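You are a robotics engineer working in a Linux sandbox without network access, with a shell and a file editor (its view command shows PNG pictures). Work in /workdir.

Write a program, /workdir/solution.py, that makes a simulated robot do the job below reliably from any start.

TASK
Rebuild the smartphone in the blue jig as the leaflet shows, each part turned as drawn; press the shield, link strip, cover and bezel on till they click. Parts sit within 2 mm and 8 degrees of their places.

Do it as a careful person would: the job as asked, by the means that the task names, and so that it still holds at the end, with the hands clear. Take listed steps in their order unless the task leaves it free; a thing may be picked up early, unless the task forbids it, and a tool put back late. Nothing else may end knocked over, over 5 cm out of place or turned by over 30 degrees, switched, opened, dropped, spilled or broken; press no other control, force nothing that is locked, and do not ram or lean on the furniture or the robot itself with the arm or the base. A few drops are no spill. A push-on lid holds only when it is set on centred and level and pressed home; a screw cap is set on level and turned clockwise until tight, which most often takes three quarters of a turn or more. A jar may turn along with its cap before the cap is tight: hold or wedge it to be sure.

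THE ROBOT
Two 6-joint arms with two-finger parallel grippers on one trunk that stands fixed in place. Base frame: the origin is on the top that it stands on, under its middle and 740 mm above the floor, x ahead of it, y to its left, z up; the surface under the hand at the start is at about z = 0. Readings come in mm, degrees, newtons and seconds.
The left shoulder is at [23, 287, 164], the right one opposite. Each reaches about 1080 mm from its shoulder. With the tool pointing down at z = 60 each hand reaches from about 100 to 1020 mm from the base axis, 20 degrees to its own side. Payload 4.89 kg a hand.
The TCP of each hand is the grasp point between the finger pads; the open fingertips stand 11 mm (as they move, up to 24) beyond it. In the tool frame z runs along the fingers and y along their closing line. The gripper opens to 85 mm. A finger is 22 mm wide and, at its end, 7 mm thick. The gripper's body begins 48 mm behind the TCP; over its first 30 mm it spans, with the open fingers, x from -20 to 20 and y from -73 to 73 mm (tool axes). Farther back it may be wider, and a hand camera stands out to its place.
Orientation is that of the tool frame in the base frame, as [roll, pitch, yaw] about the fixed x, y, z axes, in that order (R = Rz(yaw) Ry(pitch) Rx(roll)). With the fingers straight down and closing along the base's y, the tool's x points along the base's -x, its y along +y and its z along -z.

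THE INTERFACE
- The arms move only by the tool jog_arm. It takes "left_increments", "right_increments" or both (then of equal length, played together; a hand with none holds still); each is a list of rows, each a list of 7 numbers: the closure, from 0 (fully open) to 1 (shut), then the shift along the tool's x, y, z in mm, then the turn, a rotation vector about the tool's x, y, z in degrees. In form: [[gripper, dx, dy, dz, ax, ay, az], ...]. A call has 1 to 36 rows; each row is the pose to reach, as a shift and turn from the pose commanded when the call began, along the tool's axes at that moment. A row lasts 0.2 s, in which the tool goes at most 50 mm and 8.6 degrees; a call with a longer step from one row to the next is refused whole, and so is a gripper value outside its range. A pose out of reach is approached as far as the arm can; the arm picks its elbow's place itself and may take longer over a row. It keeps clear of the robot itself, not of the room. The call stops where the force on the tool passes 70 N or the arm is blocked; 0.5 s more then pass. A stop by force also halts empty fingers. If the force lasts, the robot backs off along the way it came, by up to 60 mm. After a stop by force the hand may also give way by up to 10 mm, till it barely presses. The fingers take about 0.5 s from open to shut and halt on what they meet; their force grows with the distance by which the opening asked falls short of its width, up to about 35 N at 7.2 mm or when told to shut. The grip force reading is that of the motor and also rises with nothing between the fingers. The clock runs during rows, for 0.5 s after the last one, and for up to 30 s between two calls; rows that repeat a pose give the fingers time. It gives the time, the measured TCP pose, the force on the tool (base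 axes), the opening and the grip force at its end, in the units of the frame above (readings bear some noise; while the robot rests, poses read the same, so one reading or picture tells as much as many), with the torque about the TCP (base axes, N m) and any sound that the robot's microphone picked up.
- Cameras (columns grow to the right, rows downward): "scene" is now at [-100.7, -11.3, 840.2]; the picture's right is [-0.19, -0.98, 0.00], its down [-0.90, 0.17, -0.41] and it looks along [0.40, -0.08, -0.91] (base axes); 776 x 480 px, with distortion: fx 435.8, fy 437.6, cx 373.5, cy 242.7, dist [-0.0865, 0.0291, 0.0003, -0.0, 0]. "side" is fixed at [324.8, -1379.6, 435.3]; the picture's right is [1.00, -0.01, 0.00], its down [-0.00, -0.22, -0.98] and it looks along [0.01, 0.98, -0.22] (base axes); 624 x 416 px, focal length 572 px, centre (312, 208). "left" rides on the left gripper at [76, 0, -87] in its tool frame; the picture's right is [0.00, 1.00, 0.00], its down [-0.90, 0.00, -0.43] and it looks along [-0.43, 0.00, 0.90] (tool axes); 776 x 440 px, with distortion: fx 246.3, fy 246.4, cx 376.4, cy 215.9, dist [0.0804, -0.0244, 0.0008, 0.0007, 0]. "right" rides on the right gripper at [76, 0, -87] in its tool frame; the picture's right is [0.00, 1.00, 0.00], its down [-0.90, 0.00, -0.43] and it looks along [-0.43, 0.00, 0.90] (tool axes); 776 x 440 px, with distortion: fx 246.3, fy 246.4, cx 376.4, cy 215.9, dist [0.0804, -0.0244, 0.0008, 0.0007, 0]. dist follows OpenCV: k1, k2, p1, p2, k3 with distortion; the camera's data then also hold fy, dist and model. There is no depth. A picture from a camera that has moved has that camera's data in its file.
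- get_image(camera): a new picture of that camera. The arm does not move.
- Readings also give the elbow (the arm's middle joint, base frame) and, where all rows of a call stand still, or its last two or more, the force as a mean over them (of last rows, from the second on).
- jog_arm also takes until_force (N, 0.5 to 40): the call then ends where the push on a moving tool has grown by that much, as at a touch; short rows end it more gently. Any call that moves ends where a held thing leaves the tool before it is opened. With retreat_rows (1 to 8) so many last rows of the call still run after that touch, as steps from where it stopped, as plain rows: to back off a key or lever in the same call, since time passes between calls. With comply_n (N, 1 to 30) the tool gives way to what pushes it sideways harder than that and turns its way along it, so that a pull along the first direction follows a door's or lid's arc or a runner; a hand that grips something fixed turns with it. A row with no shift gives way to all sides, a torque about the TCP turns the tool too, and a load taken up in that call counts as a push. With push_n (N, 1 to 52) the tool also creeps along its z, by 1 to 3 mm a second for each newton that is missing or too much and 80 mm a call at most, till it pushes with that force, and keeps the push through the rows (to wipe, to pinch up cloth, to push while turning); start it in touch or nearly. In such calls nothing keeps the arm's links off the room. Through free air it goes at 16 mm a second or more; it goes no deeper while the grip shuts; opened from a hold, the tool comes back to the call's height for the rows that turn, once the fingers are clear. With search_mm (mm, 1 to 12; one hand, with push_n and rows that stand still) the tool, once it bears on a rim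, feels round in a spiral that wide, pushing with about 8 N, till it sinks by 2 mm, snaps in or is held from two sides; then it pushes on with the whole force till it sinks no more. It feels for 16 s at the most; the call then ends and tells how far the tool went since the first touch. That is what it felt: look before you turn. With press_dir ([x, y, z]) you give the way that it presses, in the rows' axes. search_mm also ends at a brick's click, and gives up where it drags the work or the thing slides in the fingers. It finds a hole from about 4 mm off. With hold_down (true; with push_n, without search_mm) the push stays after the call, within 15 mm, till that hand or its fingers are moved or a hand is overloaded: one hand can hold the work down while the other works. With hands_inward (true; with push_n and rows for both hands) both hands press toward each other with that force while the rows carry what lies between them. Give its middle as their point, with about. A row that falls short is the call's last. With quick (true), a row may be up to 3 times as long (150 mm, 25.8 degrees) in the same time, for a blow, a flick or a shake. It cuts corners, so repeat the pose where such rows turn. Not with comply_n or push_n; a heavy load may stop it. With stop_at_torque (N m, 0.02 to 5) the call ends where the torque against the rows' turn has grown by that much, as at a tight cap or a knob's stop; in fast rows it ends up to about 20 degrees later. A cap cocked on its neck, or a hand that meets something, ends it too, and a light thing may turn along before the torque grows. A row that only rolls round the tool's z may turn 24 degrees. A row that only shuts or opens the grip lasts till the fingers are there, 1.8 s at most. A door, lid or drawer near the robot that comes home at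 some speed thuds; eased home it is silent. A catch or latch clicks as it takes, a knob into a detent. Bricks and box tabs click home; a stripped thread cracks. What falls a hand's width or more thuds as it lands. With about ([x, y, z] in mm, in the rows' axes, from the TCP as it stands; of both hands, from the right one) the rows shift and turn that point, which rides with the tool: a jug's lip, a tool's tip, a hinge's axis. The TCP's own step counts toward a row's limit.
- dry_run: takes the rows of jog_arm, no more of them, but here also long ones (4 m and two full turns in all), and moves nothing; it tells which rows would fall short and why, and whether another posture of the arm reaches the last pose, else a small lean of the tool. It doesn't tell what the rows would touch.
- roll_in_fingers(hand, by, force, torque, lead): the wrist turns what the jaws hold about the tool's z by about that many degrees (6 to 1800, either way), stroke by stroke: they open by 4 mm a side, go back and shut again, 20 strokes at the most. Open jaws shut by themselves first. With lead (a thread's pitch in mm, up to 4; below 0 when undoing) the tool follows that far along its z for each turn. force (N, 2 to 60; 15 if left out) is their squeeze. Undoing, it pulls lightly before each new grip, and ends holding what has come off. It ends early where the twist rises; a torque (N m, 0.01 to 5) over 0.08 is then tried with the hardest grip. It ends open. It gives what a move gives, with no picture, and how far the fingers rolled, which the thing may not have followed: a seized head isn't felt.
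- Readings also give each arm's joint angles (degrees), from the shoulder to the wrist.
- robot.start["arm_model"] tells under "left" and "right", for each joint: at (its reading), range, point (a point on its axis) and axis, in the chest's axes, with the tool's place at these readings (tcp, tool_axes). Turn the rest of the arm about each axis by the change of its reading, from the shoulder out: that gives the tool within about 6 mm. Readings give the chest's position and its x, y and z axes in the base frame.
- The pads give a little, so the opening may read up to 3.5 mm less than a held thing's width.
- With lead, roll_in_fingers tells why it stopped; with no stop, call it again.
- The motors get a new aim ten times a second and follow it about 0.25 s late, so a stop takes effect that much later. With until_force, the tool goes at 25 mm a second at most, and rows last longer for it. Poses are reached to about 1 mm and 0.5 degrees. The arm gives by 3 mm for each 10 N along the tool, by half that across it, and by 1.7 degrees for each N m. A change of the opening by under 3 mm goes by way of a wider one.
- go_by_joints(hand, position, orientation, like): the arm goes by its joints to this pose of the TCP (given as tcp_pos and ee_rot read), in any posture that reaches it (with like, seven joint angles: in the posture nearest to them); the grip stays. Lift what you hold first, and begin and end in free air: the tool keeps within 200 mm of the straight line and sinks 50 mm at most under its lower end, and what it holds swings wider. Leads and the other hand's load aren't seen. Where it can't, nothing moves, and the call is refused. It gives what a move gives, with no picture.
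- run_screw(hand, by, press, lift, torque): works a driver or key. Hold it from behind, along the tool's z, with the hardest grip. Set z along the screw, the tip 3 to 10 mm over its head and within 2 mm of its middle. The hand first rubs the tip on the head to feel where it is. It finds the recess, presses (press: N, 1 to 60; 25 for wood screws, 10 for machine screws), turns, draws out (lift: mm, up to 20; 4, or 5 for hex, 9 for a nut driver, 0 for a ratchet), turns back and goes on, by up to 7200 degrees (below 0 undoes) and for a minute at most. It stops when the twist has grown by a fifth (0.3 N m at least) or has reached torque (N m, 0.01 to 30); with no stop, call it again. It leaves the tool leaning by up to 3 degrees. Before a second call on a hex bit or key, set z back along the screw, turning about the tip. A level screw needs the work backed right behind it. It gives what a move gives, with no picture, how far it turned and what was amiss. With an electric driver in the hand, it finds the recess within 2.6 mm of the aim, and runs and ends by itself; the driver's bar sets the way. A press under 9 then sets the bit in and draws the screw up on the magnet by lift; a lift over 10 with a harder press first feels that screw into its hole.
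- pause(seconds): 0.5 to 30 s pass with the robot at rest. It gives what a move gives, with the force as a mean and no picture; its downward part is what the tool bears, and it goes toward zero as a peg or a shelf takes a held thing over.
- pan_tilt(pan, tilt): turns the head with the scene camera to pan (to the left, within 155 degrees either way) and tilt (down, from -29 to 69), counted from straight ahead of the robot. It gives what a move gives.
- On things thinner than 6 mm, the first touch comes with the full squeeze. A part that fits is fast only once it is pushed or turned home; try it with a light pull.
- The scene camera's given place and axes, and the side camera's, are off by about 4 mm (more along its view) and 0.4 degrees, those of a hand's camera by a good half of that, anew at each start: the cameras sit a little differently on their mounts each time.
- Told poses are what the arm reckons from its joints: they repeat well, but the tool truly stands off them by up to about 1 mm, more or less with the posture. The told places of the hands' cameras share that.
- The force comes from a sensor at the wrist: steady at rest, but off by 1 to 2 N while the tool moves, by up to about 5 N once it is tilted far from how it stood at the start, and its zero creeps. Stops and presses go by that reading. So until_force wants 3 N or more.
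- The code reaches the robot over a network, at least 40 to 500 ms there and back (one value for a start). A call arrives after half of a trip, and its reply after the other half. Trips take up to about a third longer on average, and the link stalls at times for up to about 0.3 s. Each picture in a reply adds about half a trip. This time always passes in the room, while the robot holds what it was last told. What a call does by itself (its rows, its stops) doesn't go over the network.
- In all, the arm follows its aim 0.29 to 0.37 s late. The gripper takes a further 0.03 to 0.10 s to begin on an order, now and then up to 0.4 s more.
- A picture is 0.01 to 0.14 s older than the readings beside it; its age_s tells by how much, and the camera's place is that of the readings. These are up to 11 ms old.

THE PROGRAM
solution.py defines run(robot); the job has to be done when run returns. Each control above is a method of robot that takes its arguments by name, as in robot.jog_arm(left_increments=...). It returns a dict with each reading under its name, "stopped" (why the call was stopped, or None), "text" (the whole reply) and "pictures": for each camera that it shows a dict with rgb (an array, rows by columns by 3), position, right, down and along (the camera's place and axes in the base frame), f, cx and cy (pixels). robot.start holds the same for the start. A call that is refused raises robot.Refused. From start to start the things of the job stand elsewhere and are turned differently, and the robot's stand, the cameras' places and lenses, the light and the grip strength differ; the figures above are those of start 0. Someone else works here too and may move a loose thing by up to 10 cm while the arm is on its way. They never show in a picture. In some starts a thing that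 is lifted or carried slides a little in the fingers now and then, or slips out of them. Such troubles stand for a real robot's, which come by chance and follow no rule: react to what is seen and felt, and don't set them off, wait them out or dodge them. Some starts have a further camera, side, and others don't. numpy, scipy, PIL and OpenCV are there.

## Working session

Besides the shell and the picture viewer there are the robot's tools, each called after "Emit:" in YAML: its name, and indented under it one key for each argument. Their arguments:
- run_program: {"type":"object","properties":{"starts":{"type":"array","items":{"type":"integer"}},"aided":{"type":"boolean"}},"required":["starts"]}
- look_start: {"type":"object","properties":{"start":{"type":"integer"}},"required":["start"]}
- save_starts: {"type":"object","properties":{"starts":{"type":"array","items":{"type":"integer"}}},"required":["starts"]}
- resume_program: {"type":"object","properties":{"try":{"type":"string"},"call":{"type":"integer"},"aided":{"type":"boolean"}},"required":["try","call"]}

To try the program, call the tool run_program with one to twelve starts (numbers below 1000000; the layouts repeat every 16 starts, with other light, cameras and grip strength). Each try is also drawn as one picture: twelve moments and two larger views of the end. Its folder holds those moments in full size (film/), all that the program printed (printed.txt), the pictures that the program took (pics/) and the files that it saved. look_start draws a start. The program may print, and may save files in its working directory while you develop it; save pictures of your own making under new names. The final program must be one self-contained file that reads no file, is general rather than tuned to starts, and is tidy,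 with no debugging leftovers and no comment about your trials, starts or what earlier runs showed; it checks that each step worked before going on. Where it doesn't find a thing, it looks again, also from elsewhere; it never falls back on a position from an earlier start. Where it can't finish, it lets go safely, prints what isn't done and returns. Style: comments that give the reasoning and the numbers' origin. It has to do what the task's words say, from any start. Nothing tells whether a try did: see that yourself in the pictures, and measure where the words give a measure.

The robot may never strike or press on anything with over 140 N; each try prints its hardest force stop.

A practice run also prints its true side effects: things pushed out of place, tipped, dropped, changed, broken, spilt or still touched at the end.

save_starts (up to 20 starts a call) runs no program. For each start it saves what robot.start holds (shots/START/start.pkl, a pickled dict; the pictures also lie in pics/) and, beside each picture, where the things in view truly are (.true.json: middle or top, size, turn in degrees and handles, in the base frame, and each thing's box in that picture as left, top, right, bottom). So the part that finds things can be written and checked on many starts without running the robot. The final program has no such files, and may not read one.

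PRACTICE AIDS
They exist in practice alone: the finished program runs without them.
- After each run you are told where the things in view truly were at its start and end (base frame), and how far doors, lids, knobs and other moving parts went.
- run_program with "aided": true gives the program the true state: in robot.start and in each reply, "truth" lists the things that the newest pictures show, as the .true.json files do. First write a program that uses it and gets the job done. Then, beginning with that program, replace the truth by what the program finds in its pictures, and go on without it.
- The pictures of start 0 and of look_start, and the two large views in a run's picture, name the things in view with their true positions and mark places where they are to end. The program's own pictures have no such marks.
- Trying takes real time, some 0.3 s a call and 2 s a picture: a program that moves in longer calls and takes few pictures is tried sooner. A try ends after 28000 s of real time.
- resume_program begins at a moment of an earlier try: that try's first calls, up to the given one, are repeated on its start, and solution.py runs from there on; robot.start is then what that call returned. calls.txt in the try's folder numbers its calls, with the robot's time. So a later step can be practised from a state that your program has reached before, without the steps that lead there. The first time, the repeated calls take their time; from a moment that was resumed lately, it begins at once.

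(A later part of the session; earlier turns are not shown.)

```bash
cd /workdir && cat dev.py t18.py t10.py truth.py vis.py; ls runs/017_start0 | head -120; cat runs/017_start0/printed.txt | cut -c1-260 | tail -50
```

```text
import pickle, glob, time
for f in sorted(glob.glob('/workdir/src/[a-y]_*.py')): exec(compile(open(f).read(), f, 'exec'))
from vis import save, load, gam, grid
def sheet(patches, k=4, n=5):
    out=[]
    for p in patches:
        a=np.zeros((p.shape[0]*p.shape[1],3)); b=a.copy(); a[p.edge]=p.rgb; b[p.edge]=p.drawn
        out.append(np.vstack([a.reshape(p.shape)[::-1,::-1],b.reshape(p.shape)[::-1,::-1]]))
    return tile([cv2.resize(o,None,fx=k,fy=k,interpolation=cv2.INTER_NEAREST) for o in out],n)
def tile(ims,n):
    rows=[]
    for i in range(0,len(ims),n):
        r=ims[i:i+n]; h=max(a.shape[0] for a in r)
        rows.append(np.hstack([np.pad(a,((0,h-a.shape[0]+4),(0,4),(0,0))) for a in r]))
    w=max(a.shape[1] for a in rows)
    return np.vstack([np.pad(a,((0,0),(0,w-a.shape[1]),(0,0))) for a in rows])
np.set_printoptions(suppress=True, linewidth=200, precision=2)
def fingers(T,w):
    out=[]
    for s in (1,-1):
        c=np.array([[x,s*(w/2+y),tip(w)-z] for x in (-12,12) for y,z in ((-0.5,-0.5),(8,-0.5),(-0.5,45),(22,45))])
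        out.append(apply(T,c))
        out.append(apply(T,[[x,s*y,z] for x in (-20,20) for y,z in ((w/2-6,-22),(w/2+22,-22),(10,-70),(75,-70))]))
    out.append(apply(T,[[x,y,z] for x in (-38,38) for y in (-40,40) for z in (-70,-50)]))
    return out
def lv(f):
    v=View.__new__(View); v.__dict__=pickle.load(open(f,'rb')); return v
def crop(v,X,w,h,k):
    c=v.pixel(np.array([X],float))[0]
    im=cv2.getRectSubPix(v.rgb,(w,h),tuple(map(float,c)))[::-1,::-1]
    return cv2.resize(im,None,fx=k,fy=k,interpolation=cv2.INTER_CUBIC)
def label(im,t):
    im=np.ascontiguousarray(im); cv2.putText(im,t,(3,14),0,0.5,(255,255,0),1); return im
def six(T): return np.r_[T[:3, 3], turn_of(T)]
NOM=pose((76,0,-87)); NOM[:3,:3]=Rotation.from_matrix(np.array([[0,1,0],[-0.902,0,-0.431],[-0.431,0,0.902]]).T).as_matrix()
def refine(views, faces, G, spread, **k):
    x, P = fit(views, lambda x: (faces, [inv(v.T) @ G @ pose(x[:3], x[3:]) for v in views]), spread, **k)
    return G @ pose(x[:3], x[3:]), P
def overlay(v,faces,G,X,w,h,k):
    c=v.pixel(np.array([X],float))[0]
    im=np.ascontiguousarray(gam(cv2.resize(cv2.getRectSubPix(v.rgb,(w,h),tuple(map(float,c))),None,fx=k,fy=k,interpolation=cv2.INTER_CUBIC),0.6))
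    for f in faces:
        p=((v.pixel(apply(G,f[0]))-c+[(w-1)/2,(h-1)/2]+0.5)*k-0.5).astype(np.float32)
        cv2.polylines(im,[(cv2.convexHull(p)*16).astype(int)],True,(255,0,0),1,cv2.LINE_AA,4)
    return im[::-1,::-1]
exec(open('dev.py').read())
import ast,re
def calib(r):
    l=[l for l in open(f'runs/{r}/printed.txt') if l.startswith('mount')][0]
    m,f=[ast.literal_eval(s) for s in re.findall(r'\[.*?\]',l)]
    return pose(m[:3],m[3:]),pose(f[:3],f[3:])
if __name__=='__main__':
  M,F=calib('013_start0')
  ims=[]
  for g in sorted(glob.glob('runs/013_start0/*cal.pkl')):
    v=lv(g); v.T=v.tool@M; print(apply(inv(F),v.T[:3,3]))
    ims.append(grid(gam(v.plan(F,90,160,0.16),0.9),0.16))
  save('tmp/a.png',tile([ims[i] for i in (1,2,3)],3))
from dev import *
import sys,re
MT=NOM@pose((-1.48,-1.75,1.45),(-0.35,0.05,-0.12))
from truth import truth
T=truth(0); T['vibration motor']=dict(centre=[306,-273,15],yaw=-86,size=[11,11,4],foot_top_z=[13,17])
C=(100,100,100)
B=lambda *a,r=0:block(*a,C,r)
Dc=lambda *a:disc(*a,C)
M={
'large camera':("B(0,0,w,h,0,z)+Dc(0,0,d,z,z2)+Dc(0,0,d2,z3,z3)+Dc(0,0,d3,z4,z4)",dict(w=15,h=15,z=4.4,d=11,z2=5.6,d2=7.5,z3=5.8,d3=2.7,z4=6)),
'small camera':("B(0,0,w,h,0,z)+Dc(0,0,d,z,z2)+Dc(0,0,d2,z3,z3)+Dc(0,0,d3,z4,z4)",dict(w=13,h=13,z=4.4,d=9.5,z2=5.6,d2=6.3,z3=5.8,d3=2.3,z4=6)),
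'selfie camera':("B(0,0,w,h,0,z)+B(0,0,d,d,z2,z2)",dict(w=11,h=11,z=4,d=7.2,z2=4)),
'flash module':("B(0,0,w,h,0,z)+Dc(0,0,d,z2,z2)",dict(w=11,h=11,z=4,d=6.5,z2=4)),
'earpiece':("B(0,0,w,h,0,z)+B(0,0,a,b,z2,z2)+B(u,0,c,d,z2,z2)+B(-u,0,c,d,z2,z2)",dict(w=20,h=10,z=4,a=13.4,b=7.4,z2=4,u=8.3,c=2,d=6.4)),
'vibration motor':("Dc(0,0,w,0,z)+Dc(0,0,d,z2,z2)",dict(w=10.5,z=4,d=8,z2=4)),
'headphone socket':("B(0,0,w,h,0,z)+B(0,v,a,b,z2,z2)",dict(w=11,h=13,z=4.6,v=4,a=8.8,b=3,z2=4.7)),
'loudspeaker':("B(0,0,w,h,0,z)+B(0,0,a,b,z2,z2)+Dc(u,0,d,z2,z2)+Dc(-u,0,d,z2,z2)",dict(w=30,h=12,z=4.5,a=16,b=9,z2=4.6,u=11.3,d=4.2)),
'steel shield':("B(0,0,w,h,0,z)+sum((Dc(i*u,j*v,d,z2,z2) for i in (-1,0,1) for j in (-1,1)),[])",dict(w=22,h=18,z=2.6,u=7,v=5,d=1.2,z2=2.6)),
'logic board':("B(w/2-w2/2,0,w2,h,0,z)[:1]+B(0,h2/2-h/2,w,h2,0,z)+B(w/2-w2/2,0,w2,h,z,z)+B(cu,cv,cw,ch,z,cz)+B(ku,kv,kw,kh,kz,kz)+B(fu,fv,fw,fh,z,fz)+B(fu,fv,d,d,dz,dz)",dict(w=34,h=36,z=2,w2=23,h2=23,cu=5,cv=11.6,cw=10,ch=9,cz=3,ku=11.6,kv=-13,kw=6.4,kh=3.4,kz=2.3,fu=-5.2,fv=-7,fw=19,fh=15,fz=3.5,d=11,dz=3.6)),
'charging board':("B(0,0,w,h,0,z)+B(cu,cv,cw,ch,z,cz)+B(ku,kv,kw,kh,kz,kz)",dict(w=41,h=12,z=2,cu=-6.5,cv=-2,cw=9,ch=8,cz=4,ku=15,kv=0,kw=6.4,kh=3.4,kz=2.3)),
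'camera bezel':("B(0,0,w,h,z0,z,r=2)+Dc(u,v,d,z2,z2)+Dc(u,v,e,z2,z2)+Dc(u2,v2,d2,z2,z2)+Dc(u2,v2,e2,z2,z2)+B(yu,yv,yw,yh,z2,z2)",dict(w=30,h=32,z0=1.5,z=3.6,u=-6.6,v=8,d=12,e=10,z2=3.8,u2=-6.8,v2=-8.3,d2=10.5,e2=8.5,yu=8.4,yv=-3.3,yw=4.5,yh=13.5)),
'sim tray':("B(11-w/2,0,w,h,0,z)+B(gu,0,gw,gh,gz,gz)+B(cu,0,cw,ch,z0,z1)",dict(w=20.5,h=14,z=1.6,gu=2,gw=12.5,gh=9,gz=1.8,cu=-10.2,cw=1.6,ch=16,z0=-0.7,z1=2.6)),
'flat battery':("B(0,0,w,h,0,z)+B(0,yv,yw,yh,z2,z2)+B(ou,ov,ow,oh,z2,z2)",dict(w=43,h=47,z=4,yv=20,yw=42,yh=6,z2=4,ou=11,ov=18.5,ow=11,oh=9)),
'link strip':("B(0,0,w,l+4,z0,z)+B(0,v,a,b,0,z2)+B(0,-v,a,b,0,z2)",dict(w=7,l=72,z0=1.2,z=2,v=38,a=8,b=6,z2=2.2)),
'back cover':("B(0,0,w,h,0,z,r=r)+B(u,v,a,b,z2,z2)",dict(w=60,h=132,z=4,r=5,u=-13,v=48,a=26,b=28,z2=3.5)),
}
ims=[]
for n,(expr,par) in M.items():
    if len(sys.argv)>1 and not any(a in n for a in sys.argv[1:]): continue
    V=[]
    for k in range(5):
        d=load(f"runs/007_start0/{n.replace(' ','_')}_{k}"); v=View(d['P'],np.eye(4),d['T']); v.T=v.tool@MT; v.hidden=fingers(v.tool,85); V.append(v)
    nn={'flat battery':'battery','flash module':'flash'}.get(n,n).replace(' ','_')
    for f in glob.glob(f'runs/012_start0/*_{nn}_[ab].pkl'):
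        v=lv(f); v.T=v.tool@MT; V.append(v)
    code=compile(expr,'m','eval'); keys=list(par)
    faces=lambda y:eval(code,dict(globals(),**{k:par[k]+e for k,e in zip(keys,y)}))
    G=flat(*T[n]['centre'][:2],13,T[n]['yaw'])@flat(); G=shifted(G,(0,0,0))
    f0=faces(np.zeros(len(keys)))
    x,P=fit(V,lambda x:(f0,[inv(v.T)@G@flat(*x) for v in V]),[3,3,1e-3,3]); G=G@flat(*x)
    off=[]
    for v in V:
        x,P=fit([v],lambda x:(f0,[inv(v.T)@G@flat(x[0],x[1],0,x[2])]),[3,3,3]); off.append(x)
    off=np.array(off)
    x,P=fit(V,lambda x:(faces(x[4:]),[inv(v.T)@G@flat(*x[:4]) for v in V]),[3,3,1e-3,3]+[1]*len(keys),(1.6,1.2,1,.8,.8,.8,.8,.8)); G=G@flat(*x[:4])
    print(n,G[:3,3],round(yaw_of(G),1),T[n]['centre'],T[n]['yaw'],'sd',off.std(0),'rms',np.round([np.sqrt(((p.rgb-p.drawn)**2).mean()) for p in P]))
    print('    ',' '.join(f'{k}={par[k]+e:.2f}' for k,e in zip(keys,x[4:])))
    pickle.dump(G,open(f'tmp/G_{n}.pkl','wb'))
    ff=faces(x[4:]); sz=max(T[n]['size'][:2])*2.6+14; ims+=[overlay(v,ff,G,G[:3,3]+[0,0,2],int(sz),int(sz),310/int(sz)) for v in (V[0],V[1],V[3])]
save('tmp/a.png',tile(ims,6))
import json, numpy as np, os
def truth(i):
    T={}
    for c in ['scene','side','left','right']:
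        f=f'/workdir/shots/{i}/pics/000_{c}.true.json'
        if os.path.exists(f):
            for t in json.load(open(f))['things']: T[t['name']]=t
    return T
import numpy as np, cv2, pickle
def project(P, X):
    X = np.asarray(X, float) - np.asarray(P['position'])
    z = X @ np.asarray(P['along']); x = X @ np.asarray(P['right']) / z; y = X @ np.asarray(P['down']) / z
    k1, k2, p1, p2, k3 = P.get('dist', [0]*5)
    r2 = x*x + y*y; s = 1 + r2*(k1 + r2*(k2 + r2*k3))
    u = x*s + 2*p1*x*y + p2*(r2 + 2*x*x); v = y*s + p1*(r2 + 2*y*y) + 2*p2*x*y
    u = P['f']*u + P['cx']; v = P.get('fy', P['f'])*v + P['cy']
    bad = (z <= 1) | (r2 > 3.2)
    return np.stack([np.where(bad, -1e4, u), np.where(bad, -1e4, v)], -1)
def ray(P, uv):
    K = np.array([[P['f'],0,P['cx']],[0,P.get('fy',P['f']),P['cy']],[0,0,1.]])
    n = cv2.undistortPointsIter(np.asarray(uv,float).reshape(-1,1,2), K, np.asarray(P.get('dist',[0]*5),float), None, None, (3,50,1e-9)).reshape(-1,2)
    return n[:,:1]*np.asarray(P['right']) + n[:,1:]*np.asarray(P['down']) + np.asarray(P['along'])
def hit(P, uv, z):
    d = ray(P, uv); o = np.asarray(P['position'])
    return o + d*((z-o[2])/d[:,2:3])
def plane(P, o, ex, ey, w, h, res, interp=cv2.INTER_CUBIC):
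    "picture with ex to the right and ey up, centred on o"
    nx, ny = int(round(w/res)), int(round(h/res))
    a = (np.arange(nx)-(nx-1)/2)*res; b = -(np.arange(ny)-(ny-1)/2)*res
    X = np.asarray(o,float) + a[None,:,None]*np.asarray(ex) + b[:,None,None]*np.asarray(ey)
    uv = project(P, X).astype(np.float32)
    return cv2.remap(P['rgb'], uv[...,0], uv[...,1], interp)
def ortho(P, x, y, z, yaw, w, h, res):
    c, s = np.cos(np.radians(yaw)), np.sin(np.radians(yaw))
    return plane(P, [x,y,z], [c,s,0], [-s,c,0], w, h, res)
def load(n): return pickle.load(open(n+'.pkl','rb'))
def save(n, im): cv2.imwrite(n, im[...,::-1] if im.ndim==3 else im)
def grid(im, res, step=10, x0=0, y0=0, col=(255,255,0)):
    im=np.ascontiguousarray(im).copy(); h,w=im.shape[:2]
    for a in range(-200,201,step):
        x=int(round((w-1)/2+(a-x0)/res)); y=int(round((h-1)/2-(a-y0)/res))
        if 0<=x<w: cv2.line(im,(x,0),(x,10),col,1); cv2.putText(im,str(a),(x-10,22),0,0.4,col,1)
        if 0<=y<h: cv2.line(im,(0,y),(10,y),col,1); cv2.putText(im,str(a),(12,y+4),0,0.4,col,1)
    return im
def gam(a,g=0.7): return (255*(np.clip(a,0,255)/255.)**g).astype(np.uint8)
001_view.pkl
002_view.pkl
003_view.pkl
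004_view.pkl
005_view.pkl
006_view.pkl
007_view.pkl
008_charging_board_a.pkl
009_charging_board_b.pkl
010_charging_board_c.pkl
011_charging_board_d.pkl
012_charging_board_e.pkl
013_charging_board_e.pkl
014_logic_board_a.pkl
015_logic_board_b.pkl
016_logic_board_c.pkl
017_logic_board_d.pkl
018_logic_board_e.pkl
019_logic_board_e.pkl
020_small_camera_a.pkl
021_small_camera_b.pkl
022_small_camera_c.pkl
023_small_camera_d.pkl
024_small_camera_e.pkl
025_small_camera_e.pkl
026_large_camera_a.pkl
027_large_camera_b.pkl
028_large_camera_c.pkl
029_large_camera_d.pkl
030_large_camera_e.pkl
031_large_camera_e.pkl
032_large_camera_f.pkl
033_large_camera_f.pkl
034_large_camera_f.pkl
035_large_camera_f.pkl
036_earpiece_a.pkl
037_earpiece_b.pkl
038_earpiece_c.pkl
039_earpiece_d.pkl
040_earpiece_e.pkl
041_earpiece_e.pkl
042_selfie_camera_a.pkl
043_selfie_camera_b.pkl
044_selfie_camera_c.pkl
045_selfie_camera_d.pkl
046_selfie_camera_e.pkl
047_selfie_camera_e.pkl
048_flash_a.pkl
049_flash_b.pkl
050_flash_c.pkl
051_flash_d.pkl
052_flash_e.pkl
053_flash_e.pkl
054_vibration_motor_a.pkl
055_vibration_motor_b.pkl
056_vibration_motor_c.pkl
057_vibration_motor_d.pkl
058_vibration_motor_e.pkl
059_vibration_motor_e.pkl
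060_headphone_socket_a.pkl
061_headphone_socket_b.pkl
062_headphone_socket_c.pkl
063_headphone_socket_d.pkl
064_headphone_socket_e.pkl
065_headphone_socket_e.pkl
066_headphone_socket_f.pkl
067_headphone_socket_f.pkl
068_loudspeaker_a.pkl
069_loudspeaker_b.pkl
070_loudspeaker_c.pkl
071_loudspeaker_d.pkl
072_loudspeaker_e.pkl
073_loudspeaker_e.pkl
074_battery_a.pkl
075_battery_b.pkl
076_battery_c.pkl
077_battery_d.pkl
078_battery_e.pkl
079_battery_e.pkl
080_battery_f.pkl
081_battery_f.pkl
082_battery_f.pkl
083_battery_f.pkl
084_battery_f.pkl
085_battery_f.pkl
086_steel_shield_a.pkl
087_steel_shield_b.pkl
088_steel_shield_c.pkl
089_steel_shield_d.pkl
090_steel_shield_e.pkl
091_steel_shield_e.pkl
092_steel_shield_f.pkl
093_steel_shield_f.pkl
094_link_strip_a.pkl
095_link_strip_b.pkl
096_link_strip_c.pkl
097_link_strip_d.pkl
098_link_strip_e.pkl
099_link_strip_e.pkl
100_link_strip_f.pkl
101_link_strip_f.pkl
102_back_cover_a.pkl
103_back_cover_b.pkl
104_back_cover_c.pkl
105_back_cover_d.pkl
106_back_cover_e.pkl
107_back_cover_e.pkl
108_back_cover_f.pkl
109_back_cover_f.pkl
110_camera_bezel_a.pkl
111_camera_bezel_b.pkl
112_camera_bezel_c.pkl
113_camera_bezel_d.pkl
114_camera_bezel_e.pkl
115_camera_bezel_e.pkl
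116_camera_bezel_f.pkl
117_camera_bezel_f.pkl
calls.txt
film
film.png
 in hand [ 0.1  -0.39] [-0.02  0.19]
 release at [ 0.02 -0.03  2.8   0.1   0.3  -0.01] [-0.6 -0.5  0.5]
 lies [ 0.    0.4   1.1   2.12 -1.61 -0.02] ([352.0, -83.0, 28.0], -90.0, 'TILT', 0)
 press (4.55, 24.75, 5.5) 5 from 5.39 to [ 4.84 25.24  5.08] [-0.6  0.2  4.8] None head pan, tilt: [-10.8, 65.7]
 press (4.55, 24.75, 5.5) 10 from 5.39 to [ 4.98 25.14  4.68] [-0.9 -0.3 10. ] None head pan, tilt: [-10.8, 65.7]
 press (4.55, 24.75, 5.5) 16 from 5.39 to [ 5.24 25.23  4.68] [ 1.   2.2 14.7] None head pan, tilt: [-10.8, 65.7]
 press (4.55, 24.75, 5.5) 24 from 5.39 to [ 5.43 25.23  4.38] [-2.8  2.2 25.7] None head pan, tilt: [-10.8, 65.7]
 lies [-0.39 -0.66  1.3   0.62 -0.36 -0.  ] ([351.0, -84.0, 27.0], -90.0, 'TILT', 0)
link strip at [ 277.34 -225.34   13.3     0.      0.    -84.76] stereo [0.01 0.05 0.25 0.   0.   0.02]
 grip 7.9 [-0.6 -0.5  0.5] off [ 0.06  0.4  -0.16]
 in hand [0.11 0.15] [0.31 0.06]
 release at [-0.08  0.12  4.1   0.7   0.8   0.1 ] [-0.7 -0.1  0.4]
 lies [ 0.61 -0.27  1.99  0.17 -7.36 -0.13] ([308.0, -101.0, 28.0], -90.0, 'TILT', 0)
 press (21.6, 18.7, 5) 5 from 5.58 to [21.58 18.19  5.18] [-0.3  0.7  5.1] None head pan, tilt: [-10.8, 65.7]
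 press (21.6, 18.7, 5) 10 from 5.58 to [21.88 18.19  4.98] [-0.7  1.1 10.3] None head pan, tilt: [-10.8, 65.7]
 press (21.6, 18.7, 5) 16 from 5.58 to [21.97 18.29  4.88] [-1.2 -0.3 14.9] None head pan, tilt: [-10.8, 65.7]
 press (21.6, 18.7, 5) 24 from 5.58 to [22.21 18.63  4.58] [-2.1  1.6 23.7] None head pan, tilt: [-10.8, 65.7]
 press (21.6, -56.6, 5) 5 from 5.69 to [ 21.99 -56.16   5.28] [-0.5  1.   5.5] None head pan, tilt: [-10.8, 65.7]
 press (21.6, -56.6, 5) 10 from 5.69 to [ 22.09 -56.46   5.08] [-0.6  2.4 10.2] None head pan, tilt: [-10.8, 65.7]
 press (21.6, -56.6, 5) 16 from 5.69 to [ 22.19 -56.41   4.88] [-1.1  4.2 15.2] None head pan, tilt: [-10.8, 65.7]
 press (21.6, -56.6, 5) 24 from 5.69 to [ 22.21 -56.32   4.57] [ 0.3  2.9 22. ] None head pan, tilt: [-10.8, 65.7]
 lies [ 0.75 -0.52  1.07  0.22 -8.75 -0.08] ([308.0, -102.0, 27.0], -90.0, 'TILT', 6)
back cover at [ 344.76 -341.35   13.3     0.      0.    -84.78] stereo [ 0.03  0.23 -0.2   0.    0.    0.02]
 grip 60.1 [-0.4 -0.4  1.2] off [ 0.01 -0.31  0.09]
 in hand [ 0.48 -2.67] [-0.66  4.39]
 release at [-0.11 -0.05  2.   -0.   -0.    0.19] [-0.6 -0.1  0.3]
 lies [-0.14  0.05  1.59  0.27 -0.57  0.07] ([327.0, -80.0, 29.0], -90.0, 'TILT', 0)
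 press (0, 0, 8) 5 from 8.39 to [0.48 0.24 6.88] [-0.7  0.9  5.6] None heard: snap
 press (0, 0, 8) 10 from 8.39 to [0.6  0.34 6.68] [-1.5  1.5 10.6] None head pan, tilt: [-10.8, 65.7]
 press (0, 0, 8) 16 from 8.39 to [0.68 0.54 6.48] [-2.2 -0.1 14.9] None head pan, tilt: [-10.8, 65.7]
 press (0, 0, 8) 24 from 8.39 to [0.78 0.58 6.27] [-3.1  1.7 23.8] None head pan, tilt: [-10.8, 65.7]
 press (0, -45, 8) 5 from 7.08 to [  0.24 -44.76   6.78] [-1.6  0.6  4.8] None head pan, tilt: [-10.8, 65.7]
 press (0, -45, 8) 10 from 7.08 to [  0.44 -44.71   6.48] [-1.4  1.6  9.9] None head pan, tilt: [-10.8, 65.7]
 press (0, -45, 8) 16 from 7.08 to [  0.53 -44.71   6.28] [-2.7  1.3 16.7] None head pan, tilt: [-10.8, 65.7]
 press (0, -45, 8) 24 from 7.08 to [  0.73 -44.66   6.28] [-3.4  3.4 23.9] None head pan, tilt: [-10.8, 65.7]
 press (10, 45, 8) 5 from 7.08 to [ 9.39 45.19  6.88] [-0.5  0.4  3.6] None head pan, tilt: [-10.8, 65.7]
 press (10, 45, 8) 10 from 7.08 to [ 9.59 45.23  6.58] [-1.3  1.6  9.7] None head pan, tilt: [-10.8, 65.7]
 press (10, 45, 8) 16 from 7.08 to [ 9.99 45.13  6.38] [-2.1  3.2 15. ] None head pan, tilt: [-10.8, 65.7]
 press (10, 45, 8) 24 from 7.08 to [ 9.99 45.18  6.17] [-3.1  5.9 24. ] None head pan, tilt: [-10.8, 65.7]
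 lies [ 0.48  0.45  0.44  0.25 -0.4   0.17] ([327.0, -80.0, 28.0], -90.0, 'TILT', 0)
camera bezel at [147.46 126.37  13.3    0.     0.   -60.5 ] stereo [-0.01 -0.01 -0.09  0.    0.   -0.  ]
 grip 29.7 [-0.5 -0.6  0.3] off [-0.19  0.29 -0.12]
 in hand [ 0.13 -0.24] [0.   0.01]
 release at [ 0.05 -0.12  3.21  1.3   0.1   0.09] [-0.5 -0.7  0.2]
 lies [ 0.21 -0.28  3.15  0.76  0.08 -0.38] ([374.0, -67.0, 32.0], -90.0, 'TILT', 0)
 press (-12.8, 47.3, 10) 5 from 10.18 to [-12.55  47.69   9.78] [-0.9  0.6  5.3] None head pan, tilt: [-10.8, 65.7]
 press (-12.8, 47.3, 10) 10 from 10.18 to [-12.55  47.79   9.78] [-1.3  1.8  9.7] None head pan, tilt: [-10.8, 65.7]
 press (-12.8, 47.3, 10) 16 from 10.18 to [-12.31  47.83   9.47] [ 0.   2.7 16.3] None heard: pop
 press (-12.8, 47.3, 10) 24 from 10.18 to [-12.03  47.83   9.27] [-1.5  2.7 24.7] None head pan, tilt: [-10.8, 65.7]
 lies [ 0.97 -0.51  1.59  0.63  0.13 -0.75] ([374.0, -68.0, 31.0], -91.0, 'TILT', 0)
```

View /workdir/start0/pics/000_scene.png

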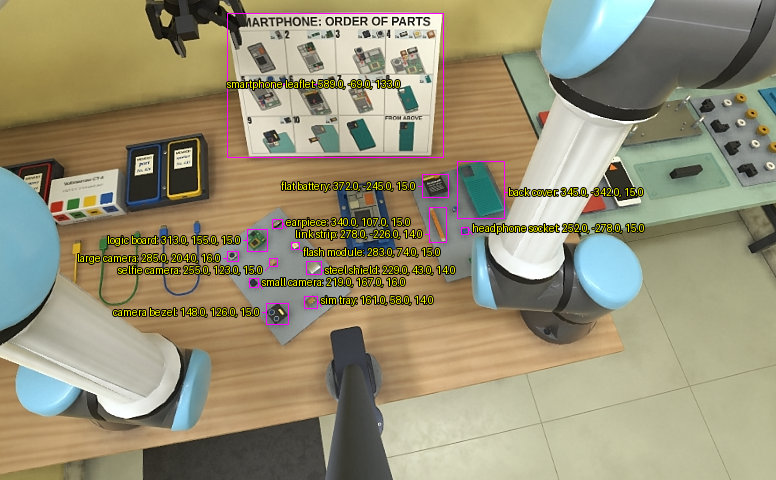

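```bash
cd /workdir && head -5 runs/017_start0/calls.txt | cut -c1-400; wc -l runs/017_start*/calls.txt; grep -n -i "heard\|snap\|pop\|click" runs/017_start*/calls.txt | cut -c1-300; ls runs/017_start0/ | grep -v pkl; tail -120 runs/017_start0/calls.txt | cut -c1-200
```

```text
1 8.0 s jog_arm
2 10.8 s jog_arm
3 13.6 s jog_arm
4 17.2 s jog_arm
5 20.6 s jog_arm
  471 runs/017_start0/calls.txt
  501 runs/017_start16/calls.txt
  463 runs/017_start32/calls.txt
  475 runs/017_start48/calls.txt
 1910 total
calls.txt
film
film.png
pics
printed.txt
solution.py
352 511.6 s jog_arm
353 513.0 s jog_arm
354 514.5 s jog_arm
355 515.5 s jog_arm
356 517.9 s jog_arm
357 518.0 s get_image
358 520.7 s jog_arm
359 520.8 s get_image
360 523.0 s jog_arm
361 525.0 s jog_arm
362 527.2 s jog_arm
363 529.3 s jog_arm
364 531.3 s jog_arm
365 533.3 s jog_arm
366 535.3 s jog_arm
367 536.3 s jog_arm
368 537.8 s jog_arm
369 538.8 s go_by_joints
370 540.6 s jog_arm
371 542.6 s jog_arm
372 544.8 s jog_arm
373 546.8 s jog_arm
374 548.8 s jog_arm
375 550.9 s jog_arm
376 552.9 s jog_arm
377 553.9 s jog_arm
378 555.5 s jog_arm
379 556.5 s go_by_joints
380 558.8 s jog_arm
381 558.9 s get_image
382 561.6 s jog_arm
383 561.7 s get_image
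384 562.1 s dry_run
385 564.7 s jog_arm
386 564.9 s get_image
387 566.8 s jog_arm
388 567.0 s get_image
389 568.9 s jog_arm
390 570.5 s jog_arm
391 572.1 s jog_arm
392 572.2 s get_image
393 575.4 s jog_arm
394 575.5 s get_image
395 577.3 s jog_arm
396 578.7 s jog_arm
397 580.1 s jog_arm
398 581.5 s jog_arm
399 582.5 s jog_arm
400 584.7 s jog_arm
401 584.8 s get_image
402 587.6 s jog_arm
403 587.8 s get_image
404 590.4 s jog_arm
405 592.4 s jog_arm
406 594.6 s jog_arm
407 596.7 s jog_arm
408 598.7 s jog_arm
409 600.6 s jog_arm
410 602.6 s jog_arm
411 603.6 s jog_arm
412 605.0 s jog_arm
413 606.1 s go_by_joints
414 607.9 s jog_arm
415 609.9 s jog_arm
416 612.5 s jog_arm
417 614.5 s jog_arm
418 616.5 s jog_arm
419 618.5 s jog_arm
420 620.5 s jog_arm
421 621.5 s jog_arm
422 622.9 s jog_arm
423 624.0 s go_by_joints
424 626.0 s jog_arm
425 628.0 s jog_arm
426 630.7 s jog_arm
427 632.7 s jog_arm
428 634.7 s jog_arm
429 636.6 s jog_arm
430 638.6 s jog_arm
431 639.6 s jog_arm
432 641.0 s jog_arm
433 642.1 s go_by_joints
434 644.1 s jog_arm
435 644.2 s get_image
436 646.9 s jog_arm
437 647.1 s get_image
438 647.6 s dry_run
439 651.3 s jog_arm
440 651.5 s get_image
441 653.4 s jog_arm
442 653.6 s get_image
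443 655.4 s jog_arm
444 657.2 s jog_arm
445 658.8 s jog_arm
446 658.9 s get_image
447 662.2 s jog_arm
448 662.4 s get_image
449 664.1 s jog_arm
450 665.5 s jog_arm
451 666.9 s jog_arm
452 668.3 s jog_arm
453 669.3 s jog_arm
454 671.1 s jog_arm
455 671.2 s get_image
456 673.9 s jog_arm
457 674.0 s get_image
458 676.5 s jog_arm
459 678.5 s jog_arm
460 680.6 s jog_arm
461 682.6 s jog_arm
462 684.6 s jog_arm
463 686.6 s jog_arm
464 688.6 s jog_arm
465 689.6 s jog_arm
466 691.0 s jog_arm
467 692.1 s go_by_joints
468 693.9 s jog_arm
469 694.0 s get_image
470 696.7 s jog_arm
471 696.8 s get_image
```

View /workdir/runs/017_start0/film.png

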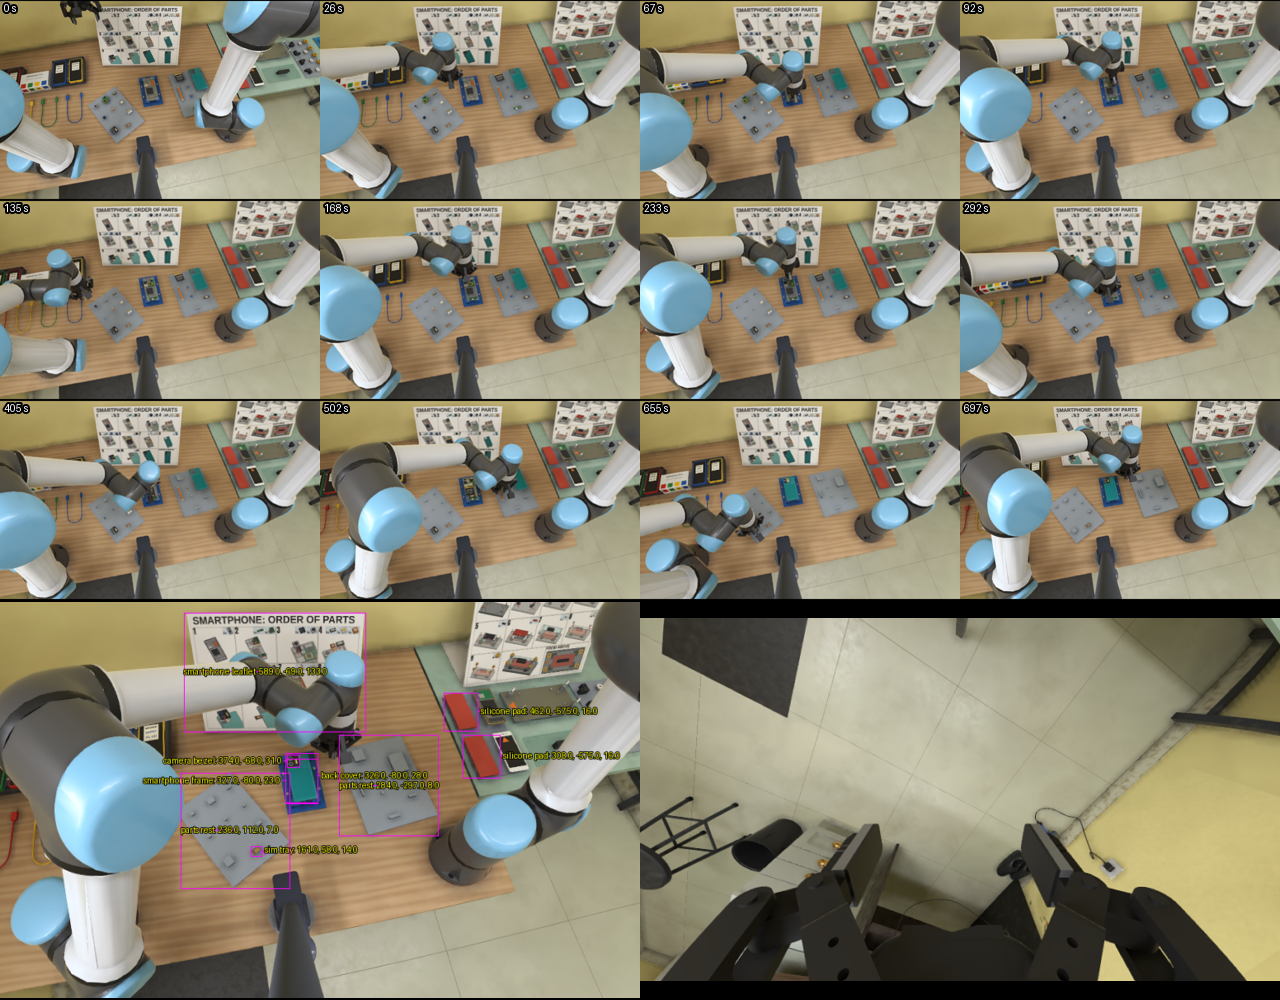

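```bash
cd /workdir && python3 -c "
import cv2,numpy as np
ims=[cv2.imread(f'tmp/panel{i}.png') for i in (6,7,8,9,10,12)]
print([i.shape for i in ims])
ims=[cv2.resize(i,(620,int(620*i.shape[0]/i.shape[1]))) for i in ims]
h=min(i.shape[0] for i in ims)
cv2.imwrite('tmp/a.png',np.vstack([np.hstack([i[:h] for i in ims[:3]]),np.hstack([i[:h] for i in ims[3:]])]))
"; grep -n "steel shield at" runs/017_start*/printed.txt; for s in 0 16 32 48; do grep -c . runs/017_start$s/calls.txt; done
```

```text
[(704, 800, 3), (704, 800, 3), (704, 800, 3), (704, 800, 3), (704, 800, 3), (704, 800, 3)]
runs/017_start0/printed.txt:69:steel shield at [229.    43.63  13.3    0.     0.   -60.43] stereo [-0.    0.06 -0.29  0.    0.   -0.1 ]
runs/017_start16/printed.txt:73:steel shield at [229.25  43.21  13.3    0.     0.   -60.31] stereo [-0.    0.03  0.09  0.    0.   -0.22]
runs/017_start32/printed.txt:69:steel shield at [228.4   43.24  13.3    0.     0.   -60.66] stereo [0.05 0.02 0.27 0.   0.   0.03]
runs/017_start48/printed.txt:69:steel shield at [229.35  43.42  13.3    0.     0.   -60.27] stereo [-0.    0.05 -0.02  0.    0.   -0.27]
471
501
463
475
```

View /workdir/tmp/a.png

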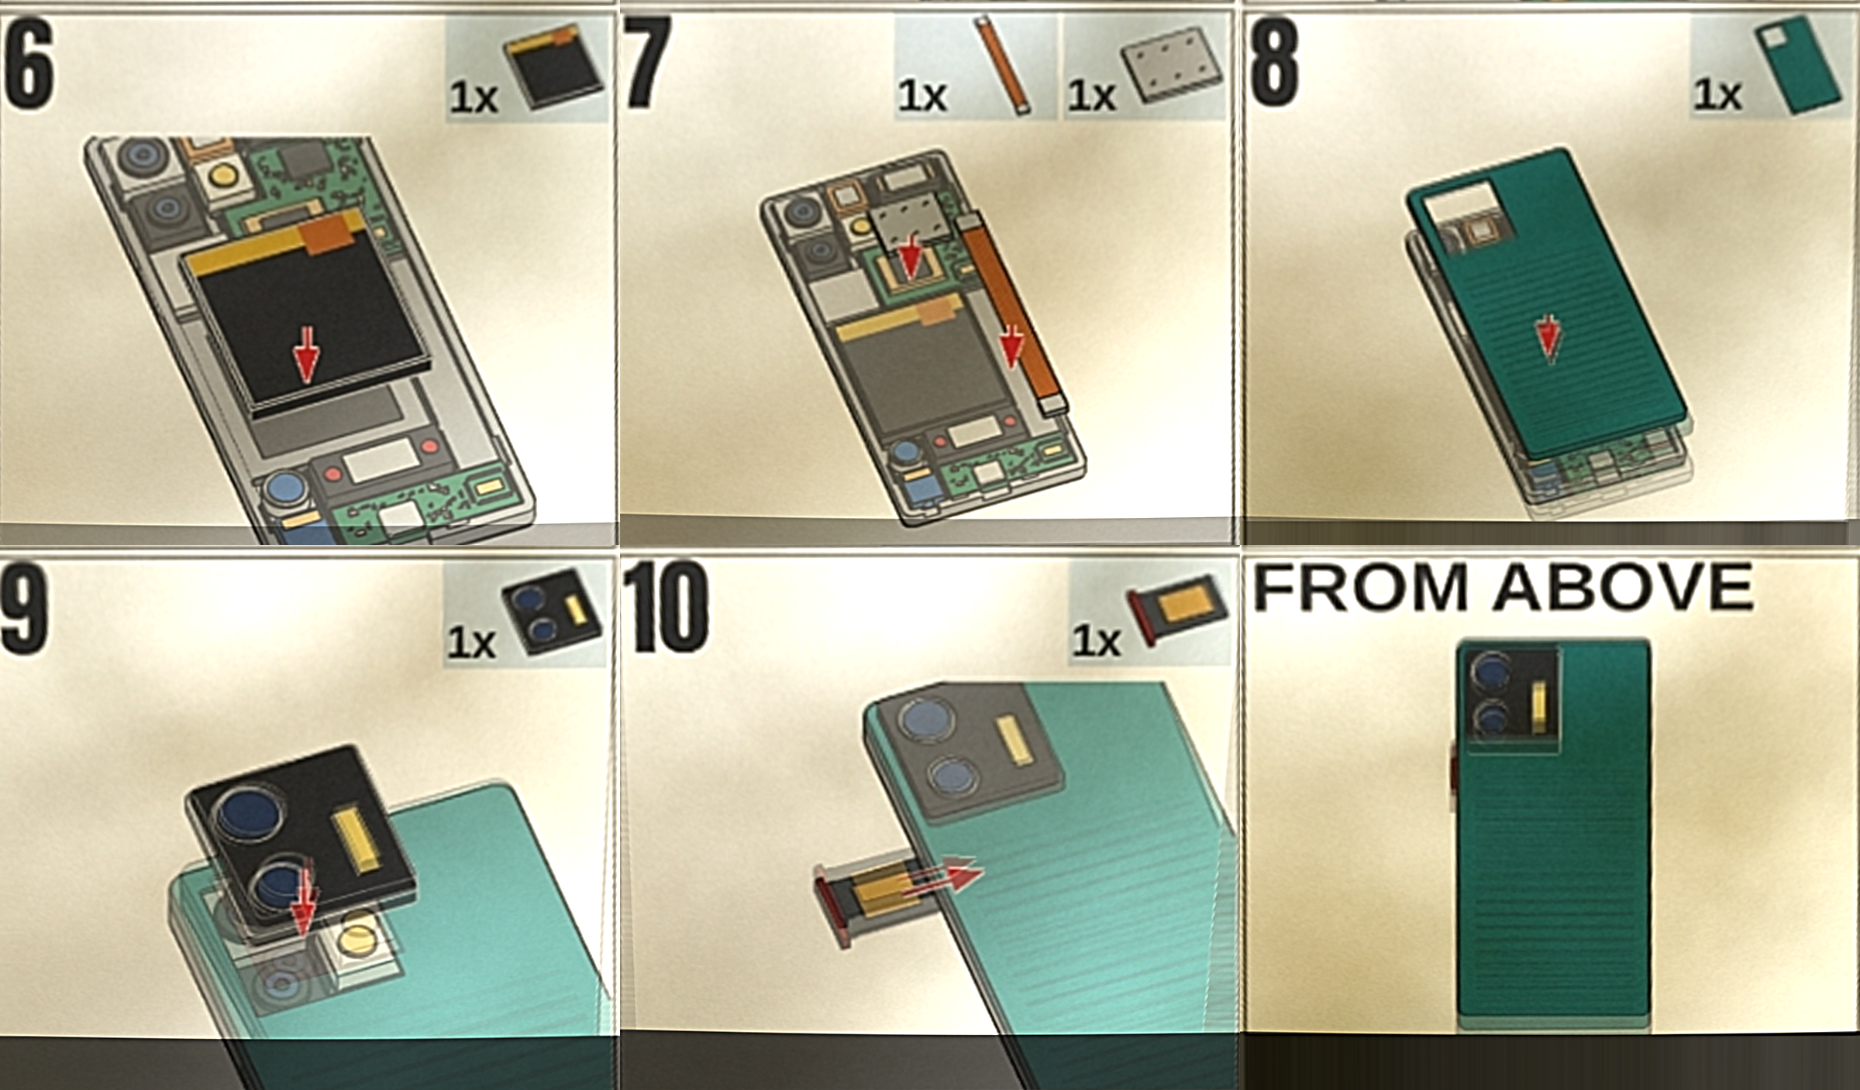

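```bash
cd /workdir && for s in 0 16 32 48; do n=$(ls runs/017_start$s/*steel_shield_a.pkl | sed 's/.*\/0*\([0-9]*\)_.*/\1/'); echo $s $n $(grep get_image runs/017_start$s/calls.txt | sed -n "$((n-1))p"); grep ^mount runs/017_start$s/printed.txt; done; tail -25 runs/016_start0/solution.py | cut -c1-200; grep -h "press\|lies" runs/017_start16/printed.txt | tail -38 | cut -c1-130
```

```text
0 86 306 449.1 s get_image
mount [76.496, -1.06, -85.585, -20.009, -20.162, 88.339] frame [326.948, -79.708, 22.7, 0.0, 0.0, -89.994]
16 90 334 494.6 s get_image
mount [72.566, 0.492, -84.208, -19.922, -19.825, 88.52] frame [326.859, -80.067, 23.1, -0.0, -0.0, -90.017]
32 86 297 441.2 s get_image
mount [75.379, -1.124, -85.003, -20.278, -19.808, 88.342] frame [326.345, -80.306, 23.1, -0.0, -0.0, -90.026]
48 86 310 461.8 s get_image
mount [71.522, -1.296, -86.146, -19.741, -19.738, 88.57] frame [327.203, -79.984, 22.7, 0.0, 0.0, -89.908]
    def top(G):
        L.grip = 0.6; L.go(raised(G @ part.grasp(), 14) @ pose((-70, 0, 0)), 62); v = keep(L, "top")
        return refine([v], part.faces, G, [3, 3, .001, .001, .001, 5], blurs=(3, 2, 1.5, 1, .8, .8, .8), inner=True)
    def inhand(H, tag):
        c = keep(L, tag)
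        return fit([c], lambda x: (part.faces, [inv(L.mount) @ pose((0, x[1], x[0])) @ H]), [2, 1], inner=True)[0]
    G = top(G)
    for k in range(10):
        T = G @ part.grasp(); L.grip = 1 - (part.width + 6) / 85; L.go(T, T[2, 3] + 12)
        b0 = inhand(inv(L.T) @ G, "open")
        L.grip = 1 - (part.width - 2.5) / 85; L.play([L.aim] * 3)
        H = inv(L.T) @ G; nominal = inv(part.grasp()); off = (H - nominal)[:3, 3]
        H[1, 3], H[:3, :3] = nominal[1, 3], nominal[:3, :3]
        b1 = inhand(H, "shut"); f = L.force
        h = (0.3, 4.2, 4.2, 2.5)[k % 4]; slow = k % 4 == 2
        T = raised(seat, h) @ inv(H); L.go(T, T[2, 3] + (25 if k == 0 else 6))
        at = inv(seat) @ L.T @ H
        if slow:
            for w in (0, 3, 6):
                L.grip = 1 - (part.width - 2.5 + w) / 85; L.play([L.aim] * 2)
        else:
            L.grip = 1 - (part.width + 3) / 85; L.play([L.aim] * 2)
        L.play([raised(L.aim, 10)])
        G = top(seat @ at_height(flat(at[0, 3], at[1, 3]), 0))
        print(k, "h", h, slow, "off", off, "open", b0, "shut", b1, "fz", f[2], "z", round(at[2, 3], 1), "landing", (six(inv(seat) @ G) - six(at))[[0, 1, 5]])
 lies [-0.36  0.23  0.69 -0.57  0.12 -0.35] ([285.0, -81.0, 25.0], -90.0, 'TILT', 0)
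 lies [-0.16 -0.46  0.89 -0.14  0.42  0.03] ([315.0, -74.0, 25.0], -90.0, 'TILT', 0)
 lies [ 0.47  0.57  1.24  2.62 -4.43 -1.74] ([352.0, -85.0, 28.0], -90.0, 'TILT', 0)
 press (4.55, 24.75, 5.5) 5 from 5.38 to [ 4.74 24.83  5.08] [-0.3  1.   5. ] None head pan, tilt: [-9.6, 65.4]
 press (4.55, 24.75, 5.5) 10 from 5.38 to [ 4.88 24.98  4.88] [0.5 1.2 8.2] None head pan, tilt: [-9.6, 65.4]
 press (4.55, 24.75, 5.5) 16 from 5.38 to [ 5.13 25.27  4.37] [-1.6  3.9 17.3] None head pan, tilt: [-9.6, 65.4]
 press (4.55, 24.75, 5.5) 24 from 5.38 to [ 5.26 25.36  4.26] [ 0.2  1.2 23.5] None head pan, tilt: [-9.6, 65.4]
 lies [ 0.65 -0.05  1.1   0.46 -0.69 -0.15] ([351.0, -85.0, 27.0], -90.0, 'TILT', 0)
 lies [  2.     0.49   1.43   1.26 -24.29  -1.07] ([308.0, -102.0, 28.0], -90.0, 'TILT', 0)
 press (21.6, 18.7, 5) 5 from 5.68 to [22.13 19.39  5.38] [0.  0.3 4.5] None head pan, tilt: [-9.6, 65.4]
 press (21.6, 18.7, 5) 10 from 5.68 to [22.07 19.28  5.07] [ 0.8  1.2 11.3] None head pan, tilt: [-9.6, 65.4]
 press (21.6, 18.7, 5) 16 from 5.68 to [22.12 19.53  4.88] [-0.9  0.5 15.8] None head pan, tilt: [-9.6, 65.4]
 press (21.6, 18.7, 5) 24 from 5.68 to [22.46 19.22  4.27] [-0.5  2.3 24.8] None heard: snap
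 press (21.6, -56.6, 5) 5 from 5.68 to [ 21.94 -56.41   5.18] [ 0.1 -0.8  5.5] None head pan, tilt: [-9.6, 65.4]
 press (21.6, -56.6, 5) 10 from 5.68 to [ 22.28 -55.97   4.48] [-0.8  0.3 10.6] None head pan, tilt: [-9.6, 65.4]
 press (21.6, -56.6, 5) 16 from 5.68 to [ 22.52 -56.07   4.48] [-1.4  1.4 17.7] None head pan, tilt: [-9.6, 65.4]
 press (21.6, -56.6, 5) 24 from 5.68 to [ 22.72 -55.88   4.37] [ 0.6  3.2 23.3] None head pan, tilt: [-9.6, 65.4]
 lies [  0.92   0.39   0.64   2.14 -10.5   -0.89] ([308.0, -102.0, 28.0], -89.0, 'TILT', 0)
 lies [-0.55 -0.15  1.74  0.08  0.23 -0.15] ([327.0, -80.0, 29.0], -90.0, 'TILT', 0)
 press (0, 0, 8) 5 from 7.38 to [ 0.27 -0.07  6.78] [-0.5  0.8  4.8] None head pan, tilt: [-9.6, 65.4]
 press (0, 0, 8) 10 from 7.38 to [0.57 0.08 6.58] [-0.9  1.7  9.4] None head pan, tilt: [-9.6, 65.4]
 press (0, 0, 8) 16 from 7.38 to [0.66 0.18 6.38] [-1.3  0.6 15.8] None heard: snap
 press (0, 0, 8) 24 from 7.38 to [0.9  0.27 6.27] [-0.3  2.4 24.9] None head pan, tilt: [-9.6, 65.4]
 press (0, -45, 8) 5 from 6.79 to [  0.34 -44.72   6.48] [0.  1.6 5. ] None head pan, tilt: [-9.6, 65.4]
 press (0, -45, 8) 10 from 6.79 to [  0.53 -44.72   6.38] [-0.9  0.3  9. ] None head pan, tilt: [-9.6, 65.4]
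 press (0, -45, 8) 16 from 6.79 to [  0.79 -44.83   6.07] [ 1.4  4.2 16.1] None head pan, tilt: [-9.6, 65.4]
 press (0, -45, 8) 24 from 6.79 to [  0.87 -44.78   5.87] [ 0.2  4.  25.3] None head pan, tilt: [-9.6, 65.4]
 press (10, 45, 8) 5 from 7.09 to [10.01 45.29  6.89] [0.2 1.1 4.6] None head pan, tilt: [-9.6, 65.4]
 press (10, 45, 8) 10 from 7.09 to [10.11 45.44  6.58] [-0.4  2.6  9.7] None heard: snap
 press (10, 45, 8) 16 from 7.09 to [10.11 45.34  6.08] [-1.9  4.4 16. ] None head pan, tilt: [-9.6, 65.4]
 press (10, 45, 8) 24 from 7.09 to [10.12 45.47  5.97] [-0.1  6.1 22.8] None head pan, tilt: [-9.6, 65.4]
 lies [ 0.21  0.02  0.53 -0.06 -0.05 -0.29] ([327.0, -80.0, 28.0], -90.0, 'TILT', 0)
 lies [ 0.49 -0.07  2.95  0.57  0.63  0.25] ([374.0, -68.0, 32.0], -90.0, 'TILT', 0)
 press (-12.8, 47.3, 10) 5 from 10.08 to [-12.59  47.77   9.77] [1.1 1.  4.8] None head pan, tilt: [-9.6, 65.4]
 press (-12.8, 47.3, 10) 10 from 10.08 to [-12.59  47.81   9.57] [0.8 2.3 9.1] None head pan, tilt: [-9.6, 65.4]
 press (-12.8, 47.3, 10) 16 from 10.08 to [-12.35  48.06   9.26] [-0.5  3.2 15.7] None heard: pop, snap
 press (-12.8, 47.3, 10) 24 from 10.08 to [-12.29  48.2    9.06] [-0.3  5.  22.8] None head pan, tilt: [-9.6, 65.4]
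 lies [ 0.68 -0.21  1.7   0.55  0.51  0.45] ([374.0, -68.0, 31.0], -90.0, 'TILT', 0)
```

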